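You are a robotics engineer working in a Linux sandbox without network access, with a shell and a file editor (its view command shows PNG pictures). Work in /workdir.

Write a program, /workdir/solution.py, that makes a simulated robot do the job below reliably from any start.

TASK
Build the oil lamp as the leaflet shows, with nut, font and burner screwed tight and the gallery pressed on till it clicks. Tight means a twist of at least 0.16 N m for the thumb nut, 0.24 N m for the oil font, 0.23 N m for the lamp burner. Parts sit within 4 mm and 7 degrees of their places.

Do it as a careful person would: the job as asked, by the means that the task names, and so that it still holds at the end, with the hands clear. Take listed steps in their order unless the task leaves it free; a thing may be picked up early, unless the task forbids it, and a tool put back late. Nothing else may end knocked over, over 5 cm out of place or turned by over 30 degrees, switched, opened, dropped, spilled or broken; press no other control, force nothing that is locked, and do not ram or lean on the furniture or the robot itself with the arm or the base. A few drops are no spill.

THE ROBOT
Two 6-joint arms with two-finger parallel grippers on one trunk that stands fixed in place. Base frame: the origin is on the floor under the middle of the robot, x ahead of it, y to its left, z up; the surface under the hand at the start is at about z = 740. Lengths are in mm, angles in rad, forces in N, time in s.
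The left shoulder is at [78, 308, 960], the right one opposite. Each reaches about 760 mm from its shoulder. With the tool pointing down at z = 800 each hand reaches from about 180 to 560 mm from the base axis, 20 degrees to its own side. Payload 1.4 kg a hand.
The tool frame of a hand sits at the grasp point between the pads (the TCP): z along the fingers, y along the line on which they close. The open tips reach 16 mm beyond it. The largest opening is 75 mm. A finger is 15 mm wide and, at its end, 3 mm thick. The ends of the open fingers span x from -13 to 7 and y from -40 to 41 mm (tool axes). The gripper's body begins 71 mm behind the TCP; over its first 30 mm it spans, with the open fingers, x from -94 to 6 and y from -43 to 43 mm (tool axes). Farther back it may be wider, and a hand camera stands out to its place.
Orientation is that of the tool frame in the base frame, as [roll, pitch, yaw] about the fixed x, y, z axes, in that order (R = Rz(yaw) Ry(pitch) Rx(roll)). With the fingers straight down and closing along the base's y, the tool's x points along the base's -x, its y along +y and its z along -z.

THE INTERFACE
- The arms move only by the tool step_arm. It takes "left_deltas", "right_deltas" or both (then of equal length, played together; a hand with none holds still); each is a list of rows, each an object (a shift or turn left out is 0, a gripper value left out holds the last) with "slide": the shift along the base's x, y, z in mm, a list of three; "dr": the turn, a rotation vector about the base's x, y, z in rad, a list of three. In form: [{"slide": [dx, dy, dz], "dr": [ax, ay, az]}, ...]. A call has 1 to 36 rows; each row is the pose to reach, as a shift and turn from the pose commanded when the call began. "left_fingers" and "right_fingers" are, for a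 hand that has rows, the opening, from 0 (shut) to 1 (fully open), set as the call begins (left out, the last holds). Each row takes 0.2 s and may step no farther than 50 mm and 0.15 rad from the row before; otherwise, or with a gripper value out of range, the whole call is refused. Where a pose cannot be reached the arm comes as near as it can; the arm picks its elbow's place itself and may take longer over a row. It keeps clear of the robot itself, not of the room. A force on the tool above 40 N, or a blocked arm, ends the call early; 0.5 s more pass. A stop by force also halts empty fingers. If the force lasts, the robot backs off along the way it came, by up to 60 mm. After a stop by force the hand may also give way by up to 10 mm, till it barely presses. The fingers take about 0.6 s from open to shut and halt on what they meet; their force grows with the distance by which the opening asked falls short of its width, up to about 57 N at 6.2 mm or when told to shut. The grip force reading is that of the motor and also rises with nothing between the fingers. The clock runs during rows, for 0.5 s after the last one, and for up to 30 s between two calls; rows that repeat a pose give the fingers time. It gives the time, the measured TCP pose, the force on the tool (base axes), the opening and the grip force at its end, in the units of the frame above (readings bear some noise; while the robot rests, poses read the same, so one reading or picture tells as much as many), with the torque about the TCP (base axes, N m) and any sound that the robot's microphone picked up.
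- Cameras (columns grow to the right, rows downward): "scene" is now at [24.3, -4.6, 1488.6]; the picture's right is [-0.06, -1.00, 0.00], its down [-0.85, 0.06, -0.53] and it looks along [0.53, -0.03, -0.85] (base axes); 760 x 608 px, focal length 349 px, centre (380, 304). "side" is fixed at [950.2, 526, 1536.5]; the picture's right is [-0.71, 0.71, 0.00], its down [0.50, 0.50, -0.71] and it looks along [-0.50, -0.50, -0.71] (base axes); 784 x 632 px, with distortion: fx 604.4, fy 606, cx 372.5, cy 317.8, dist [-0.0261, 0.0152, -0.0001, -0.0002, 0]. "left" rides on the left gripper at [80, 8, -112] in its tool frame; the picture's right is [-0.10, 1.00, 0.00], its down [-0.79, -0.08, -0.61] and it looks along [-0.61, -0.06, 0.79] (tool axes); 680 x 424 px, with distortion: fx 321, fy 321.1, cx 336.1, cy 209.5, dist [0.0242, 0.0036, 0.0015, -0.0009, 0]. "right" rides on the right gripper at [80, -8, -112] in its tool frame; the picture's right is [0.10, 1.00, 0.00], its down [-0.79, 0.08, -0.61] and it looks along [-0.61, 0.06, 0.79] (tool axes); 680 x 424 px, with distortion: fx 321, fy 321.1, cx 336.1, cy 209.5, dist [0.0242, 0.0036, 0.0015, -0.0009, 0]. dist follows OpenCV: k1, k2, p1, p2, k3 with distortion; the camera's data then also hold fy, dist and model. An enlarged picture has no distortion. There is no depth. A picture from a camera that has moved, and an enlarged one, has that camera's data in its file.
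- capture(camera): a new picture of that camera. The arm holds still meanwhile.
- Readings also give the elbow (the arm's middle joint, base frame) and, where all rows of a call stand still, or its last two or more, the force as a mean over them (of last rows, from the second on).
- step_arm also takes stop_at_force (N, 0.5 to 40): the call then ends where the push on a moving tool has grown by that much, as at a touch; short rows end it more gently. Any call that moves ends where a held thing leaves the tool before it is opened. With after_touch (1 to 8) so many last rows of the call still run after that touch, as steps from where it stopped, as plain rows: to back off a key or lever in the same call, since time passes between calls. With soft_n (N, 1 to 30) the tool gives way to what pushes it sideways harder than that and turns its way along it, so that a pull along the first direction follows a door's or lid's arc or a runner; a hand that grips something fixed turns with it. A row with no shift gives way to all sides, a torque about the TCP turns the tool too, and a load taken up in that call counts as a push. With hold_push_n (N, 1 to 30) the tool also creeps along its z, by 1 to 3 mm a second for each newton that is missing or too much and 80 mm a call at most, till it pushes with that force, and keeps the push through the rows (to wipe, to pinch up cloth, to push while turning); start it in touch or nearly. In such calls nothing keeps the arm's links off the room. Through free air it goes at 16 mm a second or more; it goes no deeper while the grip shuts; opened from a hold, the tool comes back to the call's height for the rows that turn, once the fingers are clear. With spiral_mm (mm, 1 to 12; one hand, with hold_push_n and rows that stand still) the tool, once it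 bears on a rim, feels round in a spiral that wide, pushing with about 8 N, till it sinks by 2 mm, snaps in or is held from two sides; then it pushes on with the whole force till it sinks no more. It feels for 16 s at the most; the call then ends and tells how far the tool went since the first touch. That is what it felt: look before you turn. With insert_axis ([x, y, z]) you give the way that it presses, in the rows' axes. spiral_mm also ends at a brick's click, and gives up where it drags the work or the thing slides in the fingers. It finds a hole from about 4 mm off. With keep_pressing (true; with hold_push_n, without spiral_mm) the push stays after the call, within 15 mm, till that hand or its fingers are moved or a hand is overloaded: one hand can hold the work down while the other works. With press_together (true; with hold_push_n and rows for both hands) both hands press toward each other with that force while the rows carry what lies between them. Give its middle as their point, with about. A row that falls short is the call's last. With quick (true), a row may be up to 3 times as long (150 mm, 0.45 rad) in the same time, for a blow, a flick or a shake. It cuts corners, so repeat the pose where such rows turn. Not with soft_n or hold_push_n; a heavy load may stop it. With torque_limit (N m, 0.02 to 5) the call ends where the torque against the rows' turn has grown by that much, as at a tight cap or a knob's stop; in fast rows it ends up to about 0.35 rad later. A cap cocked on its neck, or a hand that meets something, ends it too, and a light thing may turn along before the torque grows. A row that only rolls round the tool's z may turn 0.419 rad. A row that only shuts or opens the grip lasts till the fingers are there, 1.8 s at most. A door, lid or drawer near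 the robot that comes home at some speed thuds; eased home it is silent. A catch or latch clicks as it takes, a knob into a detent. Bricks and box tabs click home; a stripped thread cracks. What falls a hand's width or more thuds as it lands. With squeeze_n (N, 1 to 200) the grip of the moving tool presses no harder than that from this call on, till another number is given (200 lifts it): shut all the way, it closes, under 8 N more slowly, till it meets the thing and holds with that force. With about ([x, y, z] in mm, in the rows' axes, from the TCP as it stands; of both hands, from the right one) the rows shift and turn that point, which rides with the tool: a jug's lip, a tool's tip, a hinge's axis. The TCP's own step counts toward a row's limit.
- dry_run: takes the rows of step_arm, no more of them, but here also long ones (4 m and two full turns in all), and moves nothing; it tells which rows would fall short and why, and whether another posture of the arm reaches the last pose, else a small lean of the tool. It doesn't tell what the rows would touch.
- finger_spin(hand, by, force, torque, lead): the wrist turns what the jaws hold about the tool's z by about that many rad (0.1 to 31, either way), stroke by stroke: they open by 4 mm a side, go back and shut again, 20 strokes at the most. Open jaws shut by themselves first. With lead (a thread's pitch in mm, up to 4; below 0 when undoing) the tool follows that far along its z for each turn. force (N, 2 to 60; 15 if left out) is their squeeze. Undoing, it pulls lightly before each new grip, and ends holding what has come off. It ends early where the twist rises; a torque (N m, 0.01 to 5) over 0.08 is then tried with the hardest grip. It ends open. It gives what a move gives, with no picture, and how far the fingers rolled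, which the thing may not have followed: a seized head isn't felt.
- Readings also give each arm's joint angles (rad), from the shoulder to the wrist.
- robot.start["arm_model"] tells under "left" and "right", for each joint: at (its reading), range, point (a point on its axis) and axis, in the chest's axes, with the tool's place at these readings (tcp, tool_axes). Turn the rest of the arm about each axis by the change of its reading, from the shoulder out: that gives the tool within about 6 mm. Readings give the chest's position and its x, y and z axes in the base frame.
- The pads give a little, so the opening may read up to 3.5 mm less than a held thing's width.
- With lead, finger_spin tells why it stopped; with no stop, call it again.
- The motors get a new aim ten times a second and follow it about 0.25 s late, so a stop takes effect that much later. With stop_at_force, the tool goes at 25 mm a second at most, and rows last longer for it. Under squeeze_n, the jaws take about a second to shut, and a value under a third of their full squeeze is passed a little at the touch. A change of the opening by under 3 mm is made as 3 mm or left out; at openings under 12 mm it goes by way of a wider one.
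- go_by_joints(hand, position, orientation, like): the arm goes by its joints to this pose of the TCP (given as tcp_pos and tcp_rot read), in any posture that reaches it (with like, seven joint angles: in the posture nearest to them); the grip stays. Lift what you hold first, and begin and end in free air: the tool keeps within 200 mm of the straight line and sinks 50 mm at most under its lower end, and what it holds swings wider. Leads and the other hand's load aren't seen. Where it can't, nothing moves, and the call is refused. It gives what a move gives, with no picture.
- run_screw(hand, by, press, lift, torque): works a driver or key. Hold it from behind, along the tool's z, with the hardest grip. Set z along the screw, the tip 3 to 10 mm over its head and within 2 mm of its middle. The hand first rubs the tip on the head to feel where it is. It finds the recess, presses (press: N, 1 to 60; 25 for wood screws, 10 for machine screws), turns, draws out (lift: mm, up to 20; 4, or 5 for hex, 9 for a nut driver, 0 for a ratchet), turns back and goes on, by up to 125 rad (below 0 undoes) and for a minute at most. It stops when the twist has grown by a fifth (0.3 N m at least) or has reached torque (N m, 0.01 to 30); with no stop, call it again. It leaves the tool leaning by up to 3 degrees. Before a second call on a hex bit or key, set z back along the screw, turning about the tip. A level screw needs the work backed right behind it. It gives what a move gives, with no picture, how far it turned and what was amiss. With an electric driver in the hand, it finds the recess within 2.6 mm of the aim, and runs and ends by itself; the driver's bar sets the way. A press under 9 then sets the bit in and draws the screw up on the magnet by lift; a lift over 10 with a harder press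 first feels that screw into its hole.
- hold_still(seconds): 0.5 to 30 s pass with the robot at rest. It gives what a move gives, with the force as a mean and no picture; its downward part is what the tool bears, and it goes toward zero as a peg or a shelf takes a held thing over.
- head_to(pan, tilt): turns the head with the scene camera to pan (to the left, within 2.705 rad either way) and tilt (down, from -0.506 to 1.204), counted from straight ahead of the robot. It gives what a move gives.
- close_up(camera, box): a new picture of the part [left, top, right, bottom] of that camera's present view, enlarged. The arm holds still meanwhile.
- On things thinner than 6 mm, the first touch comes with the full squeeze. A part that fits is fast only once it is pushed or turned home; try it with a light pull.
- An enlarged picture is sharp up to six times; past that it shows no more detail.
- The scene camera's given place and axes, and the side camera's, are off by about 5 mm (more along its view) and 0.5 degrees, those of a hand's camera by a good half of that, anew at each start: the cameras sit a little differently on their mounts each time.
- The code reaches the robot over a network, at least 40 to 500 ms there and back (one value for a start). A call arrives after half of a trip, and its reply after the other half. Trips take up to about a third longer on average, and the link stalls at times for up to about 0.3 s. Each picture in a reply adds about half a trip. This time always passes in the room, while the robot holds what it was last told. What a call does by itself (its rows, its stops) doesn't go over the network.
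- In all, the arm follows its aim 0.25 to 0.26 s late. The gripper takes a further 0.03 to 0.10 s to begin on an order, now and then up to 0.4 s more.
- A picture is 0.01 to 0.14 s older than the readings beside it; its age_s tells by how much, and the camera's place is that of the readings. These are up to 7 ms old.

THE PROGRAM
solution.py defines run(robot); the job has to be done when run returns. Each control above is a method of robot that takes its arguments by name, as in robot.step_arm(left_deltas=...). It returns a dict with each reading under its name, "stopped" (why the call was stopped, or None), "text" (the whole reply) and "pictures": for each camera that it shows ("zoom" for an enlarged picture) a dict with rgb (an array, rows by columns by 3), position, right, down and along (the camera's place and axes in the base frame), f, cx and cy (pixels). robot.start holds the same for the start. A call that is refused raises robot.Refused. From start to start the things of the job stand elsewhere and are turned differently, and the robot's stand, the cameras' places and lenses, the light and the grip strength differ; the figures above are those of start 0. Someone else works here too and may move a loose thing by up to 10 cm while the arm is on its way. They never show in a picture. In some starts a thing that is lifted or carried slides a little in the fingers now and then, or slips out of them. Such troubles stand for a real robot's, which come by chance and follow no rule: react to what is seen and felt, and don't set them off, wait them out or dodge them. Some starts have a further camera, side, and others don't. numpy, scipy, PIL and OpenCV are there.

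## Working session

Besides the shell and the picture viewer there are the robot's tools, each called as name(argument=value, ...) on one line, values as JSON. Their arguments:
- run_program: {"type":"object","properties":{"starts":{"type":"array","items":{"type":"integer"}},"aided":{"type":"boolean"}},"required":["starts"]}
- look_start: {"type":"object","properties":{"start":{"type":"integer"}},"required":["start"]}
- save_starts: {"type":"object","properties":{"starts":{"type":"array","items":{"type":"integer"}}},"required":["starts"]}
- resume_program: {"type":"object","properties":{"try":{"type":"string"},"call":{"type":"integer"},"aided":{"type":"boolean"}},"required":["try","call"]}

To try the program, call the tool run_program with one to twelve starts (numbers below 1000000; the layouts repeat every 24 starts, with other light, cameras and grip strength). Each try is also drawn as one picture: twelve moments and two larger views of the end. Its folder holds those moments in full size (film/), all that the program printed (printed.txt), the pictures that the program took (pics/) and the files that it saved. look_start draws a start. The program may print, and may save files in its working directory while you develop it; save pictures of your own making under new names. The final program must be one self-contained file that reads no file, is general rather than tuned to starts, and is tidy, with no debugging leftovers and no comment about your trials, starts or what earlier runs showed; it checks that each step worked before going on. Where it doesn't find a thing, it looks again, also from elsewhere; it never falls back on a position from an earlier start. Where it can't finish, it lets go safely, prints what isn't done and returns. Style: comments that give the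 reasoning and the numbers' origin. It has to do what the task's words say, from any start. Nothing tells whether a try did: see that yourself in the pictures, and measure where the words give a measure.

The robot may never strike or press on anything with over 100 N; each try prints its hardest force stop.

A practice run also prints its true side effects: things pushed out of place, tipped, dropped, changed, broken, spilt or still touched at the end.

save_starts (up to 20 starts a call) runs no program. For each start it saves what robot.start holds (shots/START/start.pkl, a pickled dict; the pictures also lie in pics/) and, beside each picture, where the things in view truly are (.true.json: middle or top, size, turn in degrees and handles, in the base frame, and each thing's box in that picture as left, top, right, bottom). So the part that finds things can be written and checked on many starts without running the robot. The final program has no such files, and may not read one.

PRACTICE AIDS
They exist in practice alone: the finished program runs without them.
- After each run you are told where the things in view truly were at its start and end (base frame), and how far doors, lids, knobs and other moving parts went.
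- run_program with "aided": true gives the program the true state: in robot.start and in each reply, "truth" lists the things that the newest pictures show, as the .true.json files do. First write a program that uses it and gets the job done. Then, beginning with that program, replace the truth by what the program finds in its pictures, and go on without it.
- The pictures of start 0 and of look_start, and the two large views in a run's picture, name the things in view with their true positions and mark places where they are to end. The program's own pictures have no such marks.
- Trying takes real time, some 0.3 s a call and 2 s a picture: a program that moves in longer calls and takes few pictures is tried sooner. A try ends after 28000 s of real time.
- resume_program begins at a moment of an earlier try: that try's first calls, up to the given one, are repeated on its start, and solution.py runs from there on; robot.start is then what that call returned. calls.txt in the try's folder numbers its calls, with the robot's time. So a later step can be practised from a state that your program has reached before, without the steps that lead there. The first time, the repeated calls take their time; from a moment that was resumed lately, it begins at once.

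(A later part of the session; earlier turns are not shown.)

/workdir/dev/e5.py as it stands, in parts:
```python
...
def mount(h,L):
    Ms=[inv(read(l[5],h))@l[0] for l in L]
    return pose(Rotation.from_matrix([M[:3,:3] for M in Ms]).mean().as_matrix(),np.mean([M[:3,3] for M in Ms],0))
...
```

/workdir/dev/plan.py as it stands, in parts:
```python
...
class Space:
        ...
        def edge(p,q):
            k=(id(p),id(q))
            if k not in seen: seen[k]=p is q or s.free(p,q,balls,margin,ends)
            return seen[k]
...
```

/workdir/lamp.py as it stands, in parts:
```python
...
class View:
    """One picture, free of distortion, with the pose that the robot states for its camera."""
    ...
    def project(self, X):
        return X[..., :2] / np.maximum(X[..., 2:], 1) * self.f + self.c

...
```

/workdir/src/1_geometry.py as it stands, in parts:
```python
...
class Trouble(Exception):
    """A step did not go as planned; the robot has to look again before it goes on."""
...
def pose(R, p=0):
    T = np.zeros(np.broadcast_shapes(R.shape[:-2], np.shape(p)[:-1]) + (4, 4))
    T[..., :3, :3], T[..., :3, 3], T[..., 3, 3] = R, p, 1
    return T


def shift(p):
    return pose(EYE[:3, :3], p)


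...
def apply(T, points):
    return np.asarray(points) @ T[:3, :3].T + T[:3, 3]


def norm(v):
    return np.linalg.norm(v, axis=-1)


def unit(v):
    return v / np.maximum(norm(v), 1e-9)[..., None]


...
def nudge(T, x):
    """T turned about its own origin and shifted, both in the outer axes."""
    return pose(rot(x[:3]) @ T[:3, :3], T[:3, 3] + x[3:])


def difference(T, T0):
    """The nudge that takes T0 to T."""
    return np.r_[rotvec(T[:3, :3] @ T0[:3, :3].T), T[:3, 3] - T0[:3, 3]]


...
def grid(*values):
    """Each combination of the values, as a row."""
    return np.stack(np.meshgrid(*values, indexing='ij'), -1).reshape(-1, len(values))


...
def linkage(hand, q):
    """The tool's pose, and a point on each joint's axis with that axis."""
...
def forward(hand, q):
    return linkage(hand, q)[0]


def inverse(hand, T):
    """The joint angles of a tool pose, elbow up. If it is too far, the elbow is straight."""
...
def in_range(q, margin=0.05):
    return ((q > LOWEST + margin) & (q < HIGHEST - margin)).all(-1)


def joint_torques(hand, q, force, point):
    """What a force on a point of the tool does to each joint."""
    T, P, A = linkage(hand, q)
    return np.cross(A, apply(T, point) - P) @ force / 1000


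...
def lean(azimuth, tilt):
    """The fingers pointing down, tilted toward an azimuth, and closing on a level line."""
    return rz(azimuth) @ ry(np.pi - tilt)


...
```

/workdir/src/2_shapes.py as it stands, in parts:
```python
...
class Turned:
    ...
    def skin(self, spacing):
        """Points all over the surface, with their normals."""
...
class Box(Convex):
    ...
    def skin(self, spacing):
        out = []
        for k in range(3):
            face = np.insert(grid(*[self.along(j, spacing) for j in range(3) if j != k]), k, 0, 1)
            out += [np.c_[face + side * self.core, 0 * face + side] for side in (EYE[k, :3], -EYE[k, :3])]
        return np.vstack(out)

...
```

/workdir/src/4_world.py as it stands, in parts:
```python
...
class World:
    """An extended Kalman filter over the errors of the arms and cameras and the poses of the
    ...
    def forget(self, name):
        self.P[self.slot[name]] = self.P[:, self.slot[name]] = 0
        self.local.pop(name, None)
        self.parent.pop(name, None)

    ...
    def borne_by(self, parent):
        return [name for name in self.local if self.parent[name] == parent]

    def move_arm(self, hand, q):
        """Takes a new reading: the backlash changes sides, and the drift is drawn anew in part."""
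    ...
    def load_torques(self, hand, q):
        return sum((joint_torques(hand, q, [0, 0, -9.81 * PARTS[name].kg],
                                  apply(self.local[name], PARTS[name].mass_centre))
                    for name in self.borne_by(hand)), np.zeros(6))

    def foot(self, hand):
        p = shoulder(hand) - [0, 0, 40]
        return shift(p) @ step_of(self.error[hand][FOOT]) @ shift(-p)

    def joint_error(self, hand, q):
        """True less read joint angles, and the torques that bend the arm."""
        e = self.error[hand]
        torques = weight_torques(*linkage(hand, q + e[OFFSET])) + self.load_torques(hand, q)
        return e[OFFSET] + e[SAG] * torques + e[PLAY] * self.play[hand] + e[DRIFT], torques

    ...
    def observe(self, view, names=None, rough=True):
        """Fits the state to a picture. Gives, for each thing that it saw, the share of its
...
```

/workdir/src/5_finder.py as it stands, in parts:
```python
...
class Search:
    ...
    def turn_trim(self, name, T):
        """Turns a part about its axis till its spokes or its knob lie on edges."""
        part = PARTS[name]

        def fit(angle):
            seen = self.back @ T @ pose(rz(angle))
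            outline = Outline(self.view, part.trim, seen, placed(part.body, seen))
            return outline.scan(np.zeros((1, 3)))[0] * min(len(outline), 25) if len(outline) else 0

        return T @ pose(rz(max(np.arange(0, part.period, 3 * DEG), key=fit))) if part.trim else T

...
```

```bash
cd /workdir; for r in 016 017 018 019; do echo == $r; cut -c1-260 runs/${r}_start5/printed.txt | head -50; done; ls runs/023_start5
```

```text
== 016
STOP 299 stopped in row 3 (left hand): the torque grew by the amount asked; the commanded pose is now the measured one
0 z 143.8 truth 143.0 157.0 0 base [394.0, 197.0, 824.0] 125.0 0 M -0.13 F [-1.9, 0.9, 1.1] turned 0.13 lag 3703 stopped in row 3 (left hand): the torque grew by the amount asked; the commanded pose is now the measured one
  done nut 0.81 [  0.2   0.1 144.4] [ 0.1 -0.1] (array([ 0.1,  2.8, -0.4]), np.float64(0.7), 0) [883.0, 895.0] (array([ 0.1,  2. , -1.7]), np.float64(0.6), 0)
pick font left tilt 24 sup 0.90 0.80 0.94 e [ 1.38 -0.77  0.36] w 26.4 26.4 F 27.4 moved [ 0.26 -0.06 -0.11] [ 0.33  0.43 -0.84]
[font_held call 317 t 536]
STOP 320 stopped in row 5 (left hand): the held thing left the tool; the commanded pose is now the measured one
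 aligned [0 0] [-0.81 -0.68 -0.29] sig [0.55 0.42 0.37] tilt [ 0.1 -0. ]
  in [-0.6 -0.7 -4.5] [6.3, -0.3, 3.8]
  seen [0 0] [ 0.1 -0.4 -5.7] [ 0.2 -0.2] (array([-120.5, -111.9,  166.6]), np.float64(0.5), 122)
[font_in call 333 t 548]
  low [ -0.7  -0.3 162. ] [0.1 0. ] [0.1, -0.1, 0.4]
[ -0.7  -0.3 161.7] [0.1 0. ] (array([-120.2, -112.9,  165.9]), np.float64(0.3), 122)
0 z 162.2 truth -24.0 97.0 122 base [394.0, 197.0, 824.0] 125.0 0 M 0.09 F [-4.6, 1.4, -1.3] turned 2.1 lag 4
1 z 161.9 truth -24.0 97.0 122 base [394.0, 197.0, 824.0] 125.0 0 M 0.03 F [-5.6, 1.1, -2.8] turned 3.2 lag 2
2 z 161.7 truth -24.0 97.0 122 base [394.0, 197.0, 824.0] 125.0 0 M 0.06 F [-5.3, 1.4, -1.7] turned 3.2 lag 4
3 z 160.9 truth -24.0 97.0 122 base [394.0, 197.0, 824.0] 125.0 0 M 0.05 F [-1.9, -0.3, -0.9] turned 3.2 lag 1
4 z 160.4 truth -24.0 97.0 122 base [394.0, 197.0, 824.0] 125.0 0 M 0.02 F [-3.9, 0.0, -2.7] turned 3.2 lag 0
5 z 160.0 truth -24.0 97.0 122 base [394.0, 197.0, 824.0] 125.0 0 M 0.06 F [-7.5, 0.8, -2.3] turned 3.2 lag 3
6 z 159.6 truth -24.0 97.0 122 base [394.0, 197.0, 824.0] 125.0 0 M 0.03 F [-7.9, 2.1, -3.7] turned 3.2 lag 2
7 z 159.1 truth -24.0 97.0 122 base [394.0, 197.0, 824.0] 125.0 0 M 0.06 F [-4.4, 0.0, -1.8] turned 3.2 lag 4
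8 z 158.1 truth -24.0 97.0 122 base [394.0, 197.0, 824.0] 125.0 0 M 0.03 F [1.8, 0.4, -0.2] turned 3.21 lag 5
9 z 157.2 truth -24.0 97.0 122 base [394.0, 197.0, 824.0] 125.0 0 M 0.07 F [-7.5, 2.2, -4.1] turned 3.3 lag 2
10 z 156.9 truth -24.0 97.0 122 base [394.0, 197.0, 824.0] 125.0 0 M 0.04 F [-7.1, 2.2, -4.0] turned 3.3 lag 2
11 z 157.0 truth -24.0 97.0 122 base [394.0, 197.0, 824.0] 125.0 0 M 0.09 F [-3.1, -0.2, -2.8] turned 3.4 lag 4
12 z 156.6 truth -24.0 97.0 122 base [394.0, 197.0, 824.0] 125.0 0 M 0.03 F [0.8, 0.4, 1.0] turned 3.41 lag 1
13 z 155.1 truth -24.0 97.0 122 base [394.0, 197.0, 824.0] 125.0 0 M 0.07 F [0.0, 0.5, -0.7] turned 3.4 lag 6
14 z 155.2 truth -24.0 97.0 122 base [394.0, 197.0, 824.0] 125.0 0 M 0.04 F [-6.9, 0.2, -3.7] turned 3.4 lag 0
15 z 154.7 truth -24.0 97.0 122 base [394.0, 197.0, 824.0] 125.0 0 M 0.06 F [-0.3, -0.2, -1.1] turned 3.4 lag -2
16 z 154.1 truth -24.0 97.0 122 base [394.0, 197.0, 824.0] 125.0 0 M 0.05 F [5.2, -0.4, 1.8] turned 3.4 lag 3
17 z 154.6 truth -24.0 97.0 122 base [394.0, 197.0, 824.0] 125.0 0 M 0.06 F [3.9, -0.2, 1.2] turned 3.41 lag 3
18 z 154.2 truth -24.0 97.0 122 base [394.0, 197.0, 824.0] 125.0 0 M 0.03 F [-4.9, 1.1, -2.6] turned 3.41 lag -1
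19 z 152.1 truth -24.0 97.0 122 base [394.0, 197.0, 824.0] 125.0 0 M 0.04 F [-0.7, -0.1, 1.2] turned 3.4 lag 2
20 z 151.0 truth -24.0 97.0 122 base [394.0, 197.0, 824.0] 125.0 0 M 0.05 F [-5.1, 1.3, -1.9] turned 3.4 lag 6
21 z 149.7 truth -24.0 97.0 122 base [394.0, 197.0, 824.0] 125.0 0 M 0.03 F [-7.6, 1.7, -3.5] turned 3.41 lag 3
22 z 150.4 truth -24.0 97.0 122 base [394.0, 197.0, 824.0] 125.0 0 M 0.02 F [-9.1, 1.9, -3.4] turned 3.41 lag 4
23 z 149.1 truth -24.0 97.0 122 base [394.0, 197.0, 824.0] 125.0 0 M 0.05 F [-4.6, 1.2, -2.1] turned 3.4 lag 5
STOP 482 ['left hand out of reach, approached as far as the arm can: row 2 (row 2: joint 4 at its end (1 is at the shoulder); short by 7.0 mm and 0.0 rad)']
  done font 0 [ -0.   0. 155.] [-0. -0.] (array([-120.8, -112.6,  158.7]), np.float64(0.5), 122) [716.0, 824.0] (array([ 0.1,  0.5, -2.3]), np.float64(0.5), 0)
[font call 483 t 928]
== 017
54.6 26.2
54.7 26.2
 aligned [0.76 0.91] [0.28 0.52 2.51] sig [0.4  0.39 0.29] tilt [-0.1 -0.2]
  in [-0.4  1.1 -5.3] [3.8, -1.4, 0.7]
  seen [0.84 0.92] [-0.2  0.7 -5.9] [-0.   0.3] (array([-0.1,  1.3,  0.3]), np.float64(0.1), 0)
[font_in call 337 t 550]
  low [  0.1   0.4 162.3] [-0.   0.2] [-0.3, -1.0, -0.4]
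[ -0.1   0.8 162.2] [-0.   0.2] (array([-0.1,  1.3,  0.5]), np.float64(0.2), 0)
0 z 162.2 truth 160.0 -151.0 0 base [395.0, 201.0, 824.0] 122.0 0 M 0.09 F [-9.7, 2.4, -7.3] turned 2.09 lag 15
1 z 161.6 truth 159.0 27.0 0 base [395.0, 202.0, 824.0] 122.0 0 M 0.09 F [-6.0, 1.9, -0.1] turned 3.2 lag 15
2 z 160.5 truth 158.0 -157.0 0 base [395.0, 202.0, 824.0] 121.0 0 M 0.09 F [-8.5, 0.1, -0.7] turned 3.21 lag 10
3 z 159.5 truth 158.0 20.0 0 base [395.0, 202.0, 824.0] 121.0 0 M 0.1 F [-4.6, -0.4, 0.2] turned 3.2 lag 18
4 z 159.4 truth 157.0 -163.0 0 base [395.0, 203.0, 824.0] 121.0 0 M 0.12 F [-5.3, 0.5, 0.1] turned 3.2 lag 12
5 z 158.4 truth 157.0 13.0 0 base [395.0, 203.0, 824.0] 121.0 0 M 0.11 F [-3.3, 0.5, 0.0] turned 3.2 lag 17
STOP 382 stopped in row 7 (left hand): the torque grew by the amount asked; the commanded pose is now the measured one
6 z 158.5 truth 156.0 -27.0 0 base [395.0, 203.0, 824.0] 120.0 0 M -0.2 F [-1.2, 1.5, 0.7] turned 0.7 lag 2585 stopped in row 7 (left hand): the torque grew by the amount asked; the commanded pose is now the measured one
  done font 0.82 [ -0.   -0.1 159.3] [0.2 0.5] (array([0.4, 0.2, 1.5]), np.float64(0.1), 0) [896.0, 968.0] (array([-0.2,  0.1, -1.8]), np.float64(0.4), 0)
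[font call 385 t 654]
== 018
pick holder left tilt 40 sup 0.79 0.61 0.81 e [-0.    0.44  0.11] w 40.1 40.1 F 56.2 moved [-0.44  0.07 -0.11] [-1.38  0.84  0.06]
[holder_held call 397 t 671]
 aligned [0.56 0.61] [ 1.31 -0.87  1.52] sig [0.39 0.46 0.34] tilt [-0.4 -0.1]
  in [ 0.6  0.1 -7.6] [2.8, 0.4, 1.2]
  seen [0.7 0.8] [ 1.8  0.5 -7.8] [0.3 0.1] (array([0.4, 0.8, 1. ]), np.float64(0.3), 1)
  low [ -0.5  -0.7 207.5] [0.4 0.2] [-0.5, -0.6, 3.5]
  done holder 0.73 [ -0.2  -0.3 207.2] [ 0.1 -0.1] (array([0.2, 0.7, 1.1]), np.float64(0.1), 0) [946.0, 972.0] (array([0.8, 0.8, 0. ]), np.float64(0.1), 0)
[holder call 419 t 695]
pick burner left tilt 28 sup 0.72 0.71 0.71 e [ 0.08  0.28 -0.14] w 38.9 38.9 F 56.1 moved [-1.77 -0.56 -3.82] [-2.18  0.83  1.15]
[burner_held call 432 t 712]
 aligned [0.49 0.59] [ 0.3  -0.15 -0.2 ] sig [0.4  0.38 0.32] tilt [-0.1 -0. ]
  in [-0.6 -0.2 -3.2] [-0.8, -0.1, 0.2]
  seen [0.61 0.61] [-0.8 -0.6 -2.9] [-0.1 -0.6] (array([2.6, 5.1, 0.8]), np.float64(0.5), 0)
[burner_in call 447 t 730]
  low [ -0.3  -0.5 223.2] [ 0.2 -0.3] [1.6, 0.3, 1.5]
[ -0.4  -0.5 222.8] [ 0.1 -0.4] (array([3.1, 5.4, 0.5]), np.float64(0.3), 0)
0 z 222.5 truth 222.0 128.0 0 base [395.0, 203.0, 824.0] 120.0 0 M 0.1 F [-9.5, -0.5, -5.0] turned 2.01 lag 20
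1 z 221.4 truth 222.0 25.0 0 base [395.0, 203.0, 824.0] 120.0 0 M 0.1 F [-4.8, 0.2, 0.2] turned 1.79 lag 26
2 z 221.1 truth 221.0 -146.0 0 base [395.0, 203.0, 824.0] 120.0 0 M 0.06 F [-8.2, 0.3, -0.1] turned 3.0 lag 20
3 z 220.1 truth 221.0 42.0 0 base [395.0, 203.0, 824.0] 120.0 0 M 0.1 F [3.1, -1.1, 1.6] turned 3.0 lag 22
4 z 219.6 truth 220.0 -129.0 0 base [395.0, 203.0, 824.0] 120.0 0 M 0.1 F [-3.1, 0.3, -0.8] turned 3.0 lag 24
5 z 219.0 truth 219.0 60.0 0 base [395.0, 203.0, 824.0] 120.0 0 M 0.09 F [-3.7, -0.4, -0.4] turned 2.99 lag 27
6 z 219.0 truth 218.0 -111.0 0 base [395.0, 203.0, 824.0] 120.0 0 M 0.1 F [-7.9, -0.2, -0.4] turned 2.99 lag 30
STOP 507 stopped in row 4 (left hand): the torque grew by the amount asked; the commanded pose is now the measured one
7 z 217.7 truth 218.0 -129.0 0 base [395.0, 203.0, 824.0] 120.0 0 M -0.22 F [-4.4, 2.7, -0.4] turned 0.32 lag 2770 stopped in row 4 (left hand): the torque grew by the amount asked; the commanded pose is now the measured one
STOP 510 ['left hand out of reach, approached as far as the arm can: row 3 (row 3: joint 4 at its end (1 is at the shoulder); short by 19.0 mm and 0.0 rad)']
  done burner 0.65 [ -0.   -0.2 218.5] [ 0.9 -0.9] (array([ 3.6,  5.9, -0. ]), np.float64(1.1), 0) [958.0, 999.0] (array([ 1.2,  1.6, -0.2]), np.float64(0.3), 0)
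[burner call 511 t 849]
== 019
{'spreader': np.float64(0.8035714285714286), 'gallery': np.float64(0.7786259541984732), 'crown': np.float64(0.952)} [ 332.82 -223.02  740.  ]
pick wick left tilt 28 sup 0.95 0.97 0.84 e [-0.04  0.53  0.28] w 17.0 17.0 F 10.2 moved [ 0.44  0.98 -0.24] [-0.86  0.87  0.96]
[wick_held call 527 t 870]
 aligned [0.71 0.64] [-0.01  0.32  0.03] sig [0.37 0.39 0.31] tilt [0.1 0.1]
  in [-0.4  0.  -5.9] [3.3, -0.9, 1.3]
  seen [0.63 0.71] [ 0.3 -0.1 -6.4] [-0.3  0.1] (array([0.4, 0.6, 0.2]), np.float64(0.5), 1)
  low [ -0.3  -0.3 234.7] [0.2 0.2] [1.4, 0.5, 3.4]
  seen [0.91 0.68] [  0.5   0.5 234.7] [0.8 0.4]
  done wick 0.76 [ -0.2   0.1 234.9] [-0.1 -0.1] (array([-0.3,  0. ,  1. ]), np.float64(0.3), 0) [974.0, 998.0] (array([0.5, 0.7, 0.1]), np.float64(0.2), 0)
[wick call 550 t 895]
pick gallery left tilt 28 sup 0.87 0.86 0.88 e [-1.13  0.38 -1.99] w 46.8 46.8 F 15.7 moved [-0.23  0.68  0.12] [-1.16  0.86  0.08]
[gallery_held call 564 t 915]
 aligned [0.64 0.82] [ 1.36 -0.13  1.07] sig [0.37 0.37 0.3 ] tilt [-0.4 -0.3]
  in [-0.9 -0.6 -6. ] [1.9, -0.2, 1.9]
  seen [0.78 0.57] [ 0.3 -0.2 -6.4] [0.  0.2] None
  low [ -0.2  -0.2 235.8] [0.1 0.1] [1.7, -0.9, 2.3]
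  seen [0.42 0.58] [  0.5   0.4 235.3] [-0.3  0.7]
[gallery_low call 584 t 938]
46.2 53.8
1 [ -0.1  -0.6 235.4] [0.4 0.4] [-0.5, 0.5, 4.4] [395.0, 203.0, 824.0] 0
2 [ -0.   -0.7 235.4] [0.8 0.7] [2.0, -1.6, 6.1] [395.0, 203.0, 824.0] 0
3 [ -0.7  -0.3 234.9] [1.2 1.1] [-0.1, 0.3, 7.9] [395.0, 203.0, 824.0] 0
4 [ -0.8  -0.5 234.8] [1.8 1.5] [-0.2, 0.3, 8.8] [395.0, 203.0, 824.0] 0
5 [ -0.7  -0.7 234.7] [1.7 1.5] [-7.7, 2.0, 6.0] [395.0, 203.0, 824.0] 0
6 [ -1.1  -0.9 234.3] [2.3 1.9] [-2.5, 1.0, 11.8] [395.0, 203.0, 824.0] 0
7 [ -1.5  -1.2 234. ] [2.7 2.2] [-4.5, 1.1, 14.4] [395.0, 203.0, 824.0] 0
8 [ -1.9  -1.3 233.9] [3.  2.4] [-6.2, 2.1, 13.7] [395.0, 203.0, 824.0] 0
  seen [0.39 0.6 ] [ -0.6  -0.4 234.9] [0.6 1. ]
  done gallery 0.61 [  0.2  -0.1 235.2] [0.3 0.3] None None (array([0.5, 1.2, 0.1]), np.float64(0.3), 0)
[gallery call 599 t 959]
calls.txt
cp_chimney.pkl
cp_chimney_held.pkl
cp_crown.pkl
cp_crown_held.pkl
cp_gallery.pkl
cp_gallery_held.pkl
cp_shade.pkl
cp_shade_held.pkl
film
film.png
pics
printed.txt
solution.py
views.pkl
```

```bash
cd /workdir; sed -i 's/T @ pose(rz(angle))/T @ spin(angle)/; s/T @ pose(rz(max(np.arange(0, part.period, 3 \* DEG), key=fit)))/T @ spin(max(np.arange(0, part.period, 3 * DEG), key=fit))/' src/5_finder.py
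cat > src/6_space.py <<'E'
# ---------------------------------------------------------------------------- room to move

def finger_balls():
    """Balls (x, y, z, radius) that fill a finger whose pad lies at y = 0."""
    balls = []
    for z in (14.2, 9, 4, -2, -9, -17, -26, -36, -47, -58):
        r = np.interp(z, *FINGER_SECTIONS[:, :2].T) / 2
        back = np.interp(z, [-50, -30, -18, 0, 16], [-90, -45, -30, -15, -5])       # with its slide
        balls += [(x, r, z, r) for x in np.linspace(back + r, 7 - r, int((7 - back) / max(5, 1.7 * r)) + 1)]
    return np.array(balls)


FINGER_BALLS = finger_balls()
# The palm, the wrist's motor and the bar that carries the camera.
BODY_BALLS = np.vstack([grid(np.linspace(-81, -7, 6), np.linspace(-30, 30, 5), [-84], [15]),
                        grid([-44], [0], [-115, -140, -166], [34]),
                        [(x, 0, -105 - 0.17 * x, 11) for x in range(0, 80, 15)]])
# The upper arm, the forearm and the wrist, as shares of the way from one joint to the next.
ARM_JOINT = np.array([1] * 4 + [2] * 5 + [3] * 2)
ARM_SHARE = np.array([0, 0.25, 0.5, 0.75, 0, 0.2, 0.4, 0.6, 0.8, 0, 0.5])[:, None]
SWING = np.array([550, 450, 400, 260, 200, 130])        # about the mm that the hand sweeps per rad
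PARKED = np.array([0, -0.3, 1.6, 0.7, 0, 0])            # high up, and out of the head's sight


def balls_at(centres, radii):
    return np.concatenate([centres, np.broadcast_to(radii, centres.shape[:-1])[..., None]], -1)


def moved(T, balls):
    return balls_at(balls[..., :3] @ np.swapaxes(T[..., :3, :3], -1, -2) + T[..., None, :3, 3], balls[..., 3])


def hand_balls(world, hand, width):
    finger = FINGER_BALLS + [0, width / 2, 0, 0]
    camera = balls_at(world.mount[hand][:3, 3] + [7, 0, -10], 21)
    return np.vstack([finger, finger * [1, -1, 1, 1], BODY_BALLS, camera])


def part_balls(name, T):
    return moved(T, balls_at(PARTS[name].skin[:, :3], 1))


def arm_balls(joints):
    return balls_at(joints[..., ARM_JOINT, :] * (1 - ARM_SHARE) + joints[..., ARM_JOINT + 1, :] * ARM_SHARE, 40)


def trunk_gaps(balls):
    """To the robot's shelf, its arms' pedestals and its mast. It stays 29 mm away from them by
    itself, and would cut short a move that comes nearer."""
    x, y, z, r = np.moveaxis(np.abs(balls), -1, 0)
    shelf = np.sqrt((x - 150).clip(0) ** 2 + (y - 430).clip(0) ** 2 + (z - 830).clip(0) ** 2)
    pedestal = np.hypot((np.hypot(x - 60, y - 300) - 55).clip(0), (z - 1010).clip(0))
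    return np.minimum(np.minimum(shelf, pedestal), np.hypot(x, y) - 40) - r - 29


def part_gaps(name, T, balls, far):
    """For each row of balls, its least gap to a part at T; gaps over far don't matter."""
    part, gaps = PARTS[name], np.full(balls.shape[:-1], float(far))
    x, y, z = apply(T, part.middle)
    span = part.reach + far + balls[..., 3]
    near = (np.abs(balls[..., 0] - x) < span) & (np.abs(balls[..., 1] - y) < span) & (balls[..., 2] - z < span)
    if near.any():
        X = balls[near]
        gaps[near] = np.min([shape.gap(apply(inv(T @ P), X[:, :3])) for shape, P in part.pieces], 0) - X[:, 3]
    return gaps.min(-1)


class Space:
    """What one arm has to keep clear of, but for the things or the arm named in skip."""

    def __init__(self, world, table, hand, skip=()):
        self.world, self.table, self.hand = world, table, hand
        self.foot, self.error = world.foot(hand), world.joint_error(hand, world.q[hand])[0]
        self.things = {name: world.pose(name) for name in world.local
                       if name not in skip and world.parent[name] != hand}
        self.other_arm, other = None, OTHER[hand]
        if other not in skip:
            rough_hand = np.array([(-5, 0, -10, 55), (-45, 0, -70, 70), (-44, 0, -150, 45), (75, 0, -118, 45)])
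            self.other_arm = np.vstack([moved(world.pose(other), rough_hand),
                                        arm_balls(linkage(other, world.q[other])[1]) + [0, 0, 0, 15]])

    def readings(self, tools):
        return inverse(self.hand, inv(self.foot) @ tools) - self.error

    def clearance(self, readings, balls, far, grazing=False):
        """The least gap to anything in each posture, for the arm and these balls on its tool.
        When grazing, the table counts only if more than the very fingertips touch it."""
        q = readings.reshape(-1, 6)
        tools, joints, _ = linkage(self.hand, q + self.error)
        balls_now = np.concatenate([moved(self.foot @ tools, balls), moved(self.foot, arm_balls(joints))], 1)
        z, r = balls_now[..., 2] - TABLE, balls_now[..., 3]
        gaps = np.where((z - 1.3 * r).min(1) > -2.5, far, -1) if grazing else (z - r).min(1)
        # A railing with tall posts runs 45 mm beyond the table's right edge. On the left there
        # is only another table, of which nothing is known.
        across = (balls_now[..., :2] - self.table.T[:2, 3]) @ self.table.T[:2, 1]
        gaps = np.minimum(gaps, (self.table.half[1] + np.minimum(25 + across, 80 - across) - r).min(1))
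        low, high = balls_now.min(1)[:, :3] - 40, balls_now.max(1)[:, :3] + 40
        for name, T in self.things.items():
            middle = apply(T, PARTS[name].middle)
            near = norm(middle - middle.clip(low, high)) < PARTS[name].reach + far
            if near.any():
                gaps[near] = np.minimum(gaps[near], part_gaps(name, T, balls_now[near], far))
        if self.other_arm is not None:
            few = balls_now[:, ::-3]
            apart = cdist(few[..., :3].reshape(-1, 3), self.other_arm[:, :3]) - self.other_arm[:, 3]
            gaps = np.minimum(gaps, (apart.min(1).reshape(len(q), -1) - few[..., 3]).min(1))
        gaps[trunk_gaps(moved(forward(self.hand, q), balls[::-2])).min(1) < 0] = -1
        return gaps.clip(None, far).reshape(readings.shape[:-1])

    def room(self, tools, balls, far=6):
        """The least gap along each of some short moves: tools holds their steps as its first
        axis. Moves that can't be reached get -1."""
        readings = self.readings(tools)
        gaps = np.where(in_range(readings).all(0), far, -1.0)
        for step in readings:
            still_free = gaps > 0
            if still_free.any():
                gaps[still_free] = np.minimum(gaps[still_free], self.clearance(step[still_free], balls, far, True))
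        return gaps

    def merit(self, tools, balls, heights):
        """Of coming down on each of the tool poses through some heights: for a wide gap, a
        straight wrist and an elbow that has reach to spare."""
        paths = np.array([up(height) @ tools for height in heights])
        gaps, q = self.room(paths, balls), self.readings(paths)
        strain = 2 * norm(q[0, ..., 4:]) + 10 * (CRANK + 0.6 - q[..., 2].min(0)).clip(0)
        return np.where(gaps > 0.5, gaps - strain, -np.inf)

    def route(self, goal, balls, margin):
        """Postures that lead to the goal in straight joint moves, or None. It is the shortest
        way over some poses above and behind both ends, whose legs are checked as they come up."""
        ends = np.array([self.world.q[self.hand], goal])
        rng, nodes = np.random.default_rng(0), [ends]
        for q in ends:
            rise, back, tip = grid([0, 40, 90, 150, 260], [0, 70, 160], [0, 0.4]).T
            tools = shift(np.outer(back, -rz(q[0])[:, 0])) @ up(rise) @ forward(self.hand, q)
            tools[:, :3, :3] = rz(q[0]) @ ry(-tip) @ rz(-q[0]) @ tools[:, :3, :3]
            nodes += [inverse(self.hand, tools[1:]), q + rng.normal(0, 70, (12, 6)) / SWING,
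                      [np.r_[q[0], PARKED[1:]]]]
        nodes = np.vstack(nodes + [PARKED])
        gaps = self.clearance(nodes, balls, margin)
        nodes = np.vstack([ends, nodes[2:][in_range(nodes[2:]) & (gaps[2:] > 0.7 * margin)]])

        def free(a, b):
            q = np.linspace(a, b, int(np.abs((b - a) * SWING).sum() / 16) + 3)
            # An end may lie nearer to something; the full margin is due 200 mm from it.
            due = gaps[:2].clip(0) - 1.5 + np.abs((q[:, None] - ends) * SWING).sum(2) * margin / 200
            due = due.min(1).clip(None, 0.7 * margin)
            return all((self.clearance(q[k::3], balls, margin) >= due[k::3]).all() for k in range(3))

        cost, checked = cdist(nodes * SWING, nodes * SWING) + 40, set()
        for _ in range(250):
            before = dijkstra(cost, indices=1, return_predecessors=True)[1]
            if before[0] < 0:
                break
            path = [0]
            while path[-1] != 1:
                path.append(before[path[-1]])
            for leg in zip(path, path[1:]):
                if leg not in checked and not free(*nodes[list(leg)]):
                    cost[leg] = cost[leg[::-1]] = np.inf
                    break
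                checked.add(leg)
            else:
                return nodes[path[1:]]
        return None

    def viewpoints(self, point, distances, elevations, margin):
        """Postures from which the hand's camera sees a point above its fingers, each with its
        (azimuth from the point, distance, elevation, roll)."""
        choices = grid(np.arange(-np.pi, np.pi, 0.2), distances, elevations, [0, 0.7, -0.7, 1.4, -1.4])
        azimuth, far, elevation, roll = choices.T
        sight = lean(azimuth + np.pi, np.pi / 2 - elevation)
        R = sight @ rz(roll) @ ry(0.33)         # the fingertips show 0.56 rad off the tool's z
        q = self.readings(pose(R, point - far[:, None] * sight[..., 2] - R @ self.world.mount[self.hand][:3, 3]))
        good = in_range(q, 0.12) & (np.abs(q[:, 0]) < 1.7)
        if good.any():
            good[good] = self.clearance(q[good], hand_balls(self.world, self.hand, 75), margin) >= margin
        return q[good], choices[good]


E
cat > src/7_rig.py <<'E'
# ---------------------------------------------------------------------------- moving and looking

FRICTION_LAG = 0.003        # rad by which a joint stops short of its command


def stated_pose(reply, hand):
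    return pose(Rotation.from_euler('xyz', reply[hand + '_tcp_rot']).as_matrix(), reply[hand + '_tcp_pos'])


def between(A, B, steps):
    """The poses of a straight move from A to B, without A."""
    return [nudge(A, difference(B, A) * (k + 1) / steps) for k in range(steps)]


def steps_for(A, B, mm, rad):
    x = difference(B, A)
    return int(max(norm(x[3:]) / mm, norm(x[:3]) / rad)) + 1


class Rig:
    """The robot's controls, in terms of true poses."""

    def __init__(self, robot):
        self.robot = robot
        self.lens = {camera: View(camera, robot.start['pictures'][camera]) for camera in ('scene', *SIDE)}
        self.command = {hand: stated_pose(robot.start, hand) for hand in SIDE}
        self.world = World({hand: inv(self.command[hand]) @ self.lens[hand].stated for hand in SIDE})
        self.table = None
        self.bias = {hand: np.zeros(6) for hand in SIDE}
        self.clicks = 0
        self.note(robot.start)

    def note(self, reply):
        self.reply = reply
        self.clicks += sum('heard' in line and ('snap' in line or 'click' in line)
                           for line in reply.get('text', '').splitlines())
        for hand in SIDE:
            self.world.move_arm(hand, inverse(hand, stated_pose(reply, hand)))
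            self.world.width[hand] = reply[hand + '_grip_width']

    def call(self, control, **arguments):
        try:
            reply = getattr(self.robot, control)(**arguments)
        except self.robot.Refused as refusal:
            raise Trouble(f'{control} was refused: {refusal}') from refusal
        if 'left_tcp_pos' in reply:
            self.note(reply)
        return reply

    def held(self, hand):
        return next(iter(self.world.borne_by(hand)), None)

    def balls(self, hand, opening=0):
        load = [part_balls(name, self.world.local[name]) for name in self.world.borne_by(hand)]
        return np.vstack(load + [hand_balls(self.world, hand, max(opening, self.world.width[hand]))])

    def space(self, hand, skip=()):
        return Space(self.world, self.table, hand, skip)

    def take_over(self, hand):
        """Rows count from the robot's last command, which isn't known after a stop. A move by
        the joints to where the hand is makes it known again."""
        self.command[hand] = stated_pose(self.reply, hand)
        self.bias[hand] = np.zeros(6)
        self.call('go_by_joints', hand=hand, position=list(self.reply[hand + '_tcp_pos']),
                  orientation=list(self.reply[hand + '_tcp_rot']), like=list(self.reply[hand + '_joint angles']))

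    def send(self, hand, poses, opening=None, **options):
        """Commands tool poses as the robot reads them. Gives True if the torque limit ended it."""
        rows = []
        for A, B in zip([self.command[hand], *poses], poses):
            rows += between(A, B, steps_for(A, B, 49, 0.148))
        if opening is not None:
            options[hand + '_fingers'] = float(np.clip(opening / 75, 0, 1))
        for first in range(0, len(rows), 36):
            chunk = rows[first:first + 36]
            deltas = [difference(T, self.command[hand]).tolist() for T in chunk]
            reply = self.call('step_arm', **{hand + '_deltas': [{'dr': x[:3], 'slide': x[3:]} for x in deltas]},
                              **options)
            self.command[hand] = chunk[-1]
            stop = reply['stopped'] or ('it was out of reach' if 'out of reach' in reply['text'] else None)
            if stop:
                self.take_over(hand)
                if 'torque grew' in stop:
                    return True
                if 'left the tool' in stop and self.held(hand):
                    self.world.forget(self.held(hand))
                raise Trouble(f'the {hand} arm stopped: {stop}')
        return False

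    def aim(self, hand, q, before, push):
        """The command that brings the soft joints to q, against friction and the load's weight,
        and makes the fingertips push down with so many N."""
        torques = joint_torques(hand, q, [0, 0, -push], [1, 0, 12]) - self.world.load_torques(hand, q)
        lag = FRICTION_LAG * np.clip((q - before) / 0.0008, -1, 1)
        return (q + self.bias[hand] + lag + torques / STIFFNESS).clip(LOWEST + 0.01, HIGHEST - 0.01)

    def follow(self, hand, path, push=0.0, **options):
        """Leads the joints through some readings, one a row."""
        steps = zip(path, [self.world.q[hand], *path], np.broadcast_to(push, len(path)))
        return self.send(hand, [forward(hand, self.aim(hand, *step)) for step in steps], **options)

    def sweep(self, hand, postures, pace=50, **options):
        """Straight joint moves that ease in and out, at up to pace mm a row."""
        path = []
        for a, b in zip([self.world.q[hand], *postures], postures):
            tools = forward(hand, np.linspace(a, b, 9))
            count = sum(max(norm(x[3:]) / pace, norm(x[:3]) / 0.16) for x in map(difference, tools[1:], tools))
            t = np.linspace(0, 1, int(1.3 * count) + 2)[1:, None]
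            path += list(a + (b - a) * (t + 3 * t ** 2 - 2 * t ** 3) / 2)
        self.follow(hand, path, **options)

    def travel(self, hand, goal, opening=None, margin=24):
        """Goes round all obstacles to a posture; with a load, at half the pace."""
        space, balls = self.space(hand), self.balls(hand, opening or 0)
        path = space.route(goal, balls, margin)
        if path is None:
            path = space.route(goal, balls, margin / 3)
        if path is None:
            raise Trouble(f'the {hand} arm finds no way')
        self.sweep(hand, path, 25 if self.held(hand) else 50, opening=opening)

    def park(self, hand):
        if np.abs(self.world.q[hand] - PARKED).max() > 0.05:
            self.travel(hand, PARKED)

    def reading_for(self, hand, T):
        q = self.world.reading_for(hand, T)
        if not in_range(q, 0.01):
            raise Trouble(f'the {hand} arm falls short')
        return q

    def glide(self, hand, T, pace=15, **options):
        """Moves the tool straight to a true pose, at so many mm a row."""
        A, B = forward(hand, self.world.q[hand]), forward(hand, self.reading_for(hand, T))
        self.follow(hand, inverse(hand, np.array(between(A, B, steps_for(A, B, pace, 0.08)))), **options)

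    def settle(self, hand, T, point, within, tries=6):
        """Brings a point of the tool to where it is in the pose T. Each call ends a few mrad
        off at random, so it tries again, and learns what the misses have in common."""
        for _ in range(tries):
            miss = norm((apply(T, point) - apply(self.world.pose(hand), point)) * [1, 1, 0.6])
            if miss < within:
                return
            goal = self.reading_for(hand, T)
            self.glide(hand, T)
            gain = 0.5 if miss < 4 else 0.25
            self.bias[hand] = (self.bias[hand] + gain * (goal - self.world.q[hand])).clip(-0.025, 0.025)

    def fingers(self, hand, opening, squeeze=200):
        """Opens or shuts the grip where the hand is, and ends any push of the arm."""
        self.follow(hand, [self.world.q[hand]] * 3, opening=opening, squeeze_n=squeeze)

    def back_off(self, hand):
        """Draws an empty hand away from what it is near, along the freest of some lines."""
        tool = self.world.pose(hand)
        back, top = -tool[:3, 2], EYE[2, :3]
        ways = unit(np.array([back + 0.3 * top, back, top, back * [1, 1, 0] + 0.1 * top, tool[:3, 0]]))
        steps = np.array([4, 9, 15, 22, 30, 40, 50])
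        readings = self.space(hand).readings(shift(steps[:, None, None] * ways) @ tool)
        gaps = self.space(hand).clearance(readings, self.balls(hand), 12)
        merit = np.where(in_range(readings), gaps + 4 * gaps.clip(None, 2), -20).sum(0) - np.arange(len(ways))
        best = merit.argmax()
        reached = steps[np.cumprod(in_range(readings[:, best])) > 0]
        if len(reached):
            self.glide(hand, shift(reached[-1] * ways[best]) @ tool)

    def picture(self, camera, point=None, radius=None):
        """The camera's whole view, or so many mm round a point enlarged."""
        if point is None:
            view = View(camera, self.call('capture', camera=camera)['pictures'][camera])
        else:
            lens = self.lens[camera]
            X = apply(inv(self.world.eye(lens)), point)
            half = lens.size * np.clip(radius * lens.f[0] / max(X[2], 1) / lens.size[1], 1 / 12, 1 / 2)
            middle = lens.project(X).clip(half, lens.size - half)
            box = np.r_[middle - half, middle + half].tolist()
            view = View(camera, self.call('close_up', camera=camera, box=box)['pictures']['zoom'])
        if camera in SIDE:
            self.world.move_arm(camera, inverse(camera, view.stated @ inv(self.world.mount[camera])))
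        return view

    def look(self, camera, point=None, radius=None):
        return self.world.observe(self.picture(camera, point, radius))


E
grep -rn "Refused" runs/*/printed.txt dev/*.py | head; grep -n "heard" -r runs/*/calls.txt | head -5; tail -3 runs/023_start5/calls.txt | cut -c1-600
```

```text
runs/002_start0/printed.txt:2:['Refused', '__class__', '__delattr__', '__dict__', '__dir__', '__doc__', '__eq__', '__firstlineno__', '__format__', '__ge__', '__getattr__', '__getattribute__', '__getstate__', '__gt__', '__hash__', '__init__', '__init_subclass__', '__le__', '__lt__', '__module__', '__ne__', '__new__', '__reduce__', '__reduce_ex__', '__repr__', '__setattr__', '__sizeof__', '__static_attributes__', '__str__', '__subclasshook__', '__weakref__', '_answer', '_n', 'start']
runs/007_start5/printed.txt:25:    raise Refused(got["refused"])
runs/007_start5/printed.txt:26:Refused: row 1 steps farther than a row can; nothing moved
runs/007_start6/printed.txt:33:    raise Refused(got["refused"])
runs/007_start6/printed.txt:34:Refused: row 1 steps farther than a row can; nothing moved
runs/020_start5/printed.txt:31:    raise Refused(got["refused"])
runs/020_start5/printed.txt:32:Refused: row 1 steps farther than a row can; nothing moved
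733 1111.8 s step_arm
734 1111.9 s capture
735 1112.2 s close_up
```

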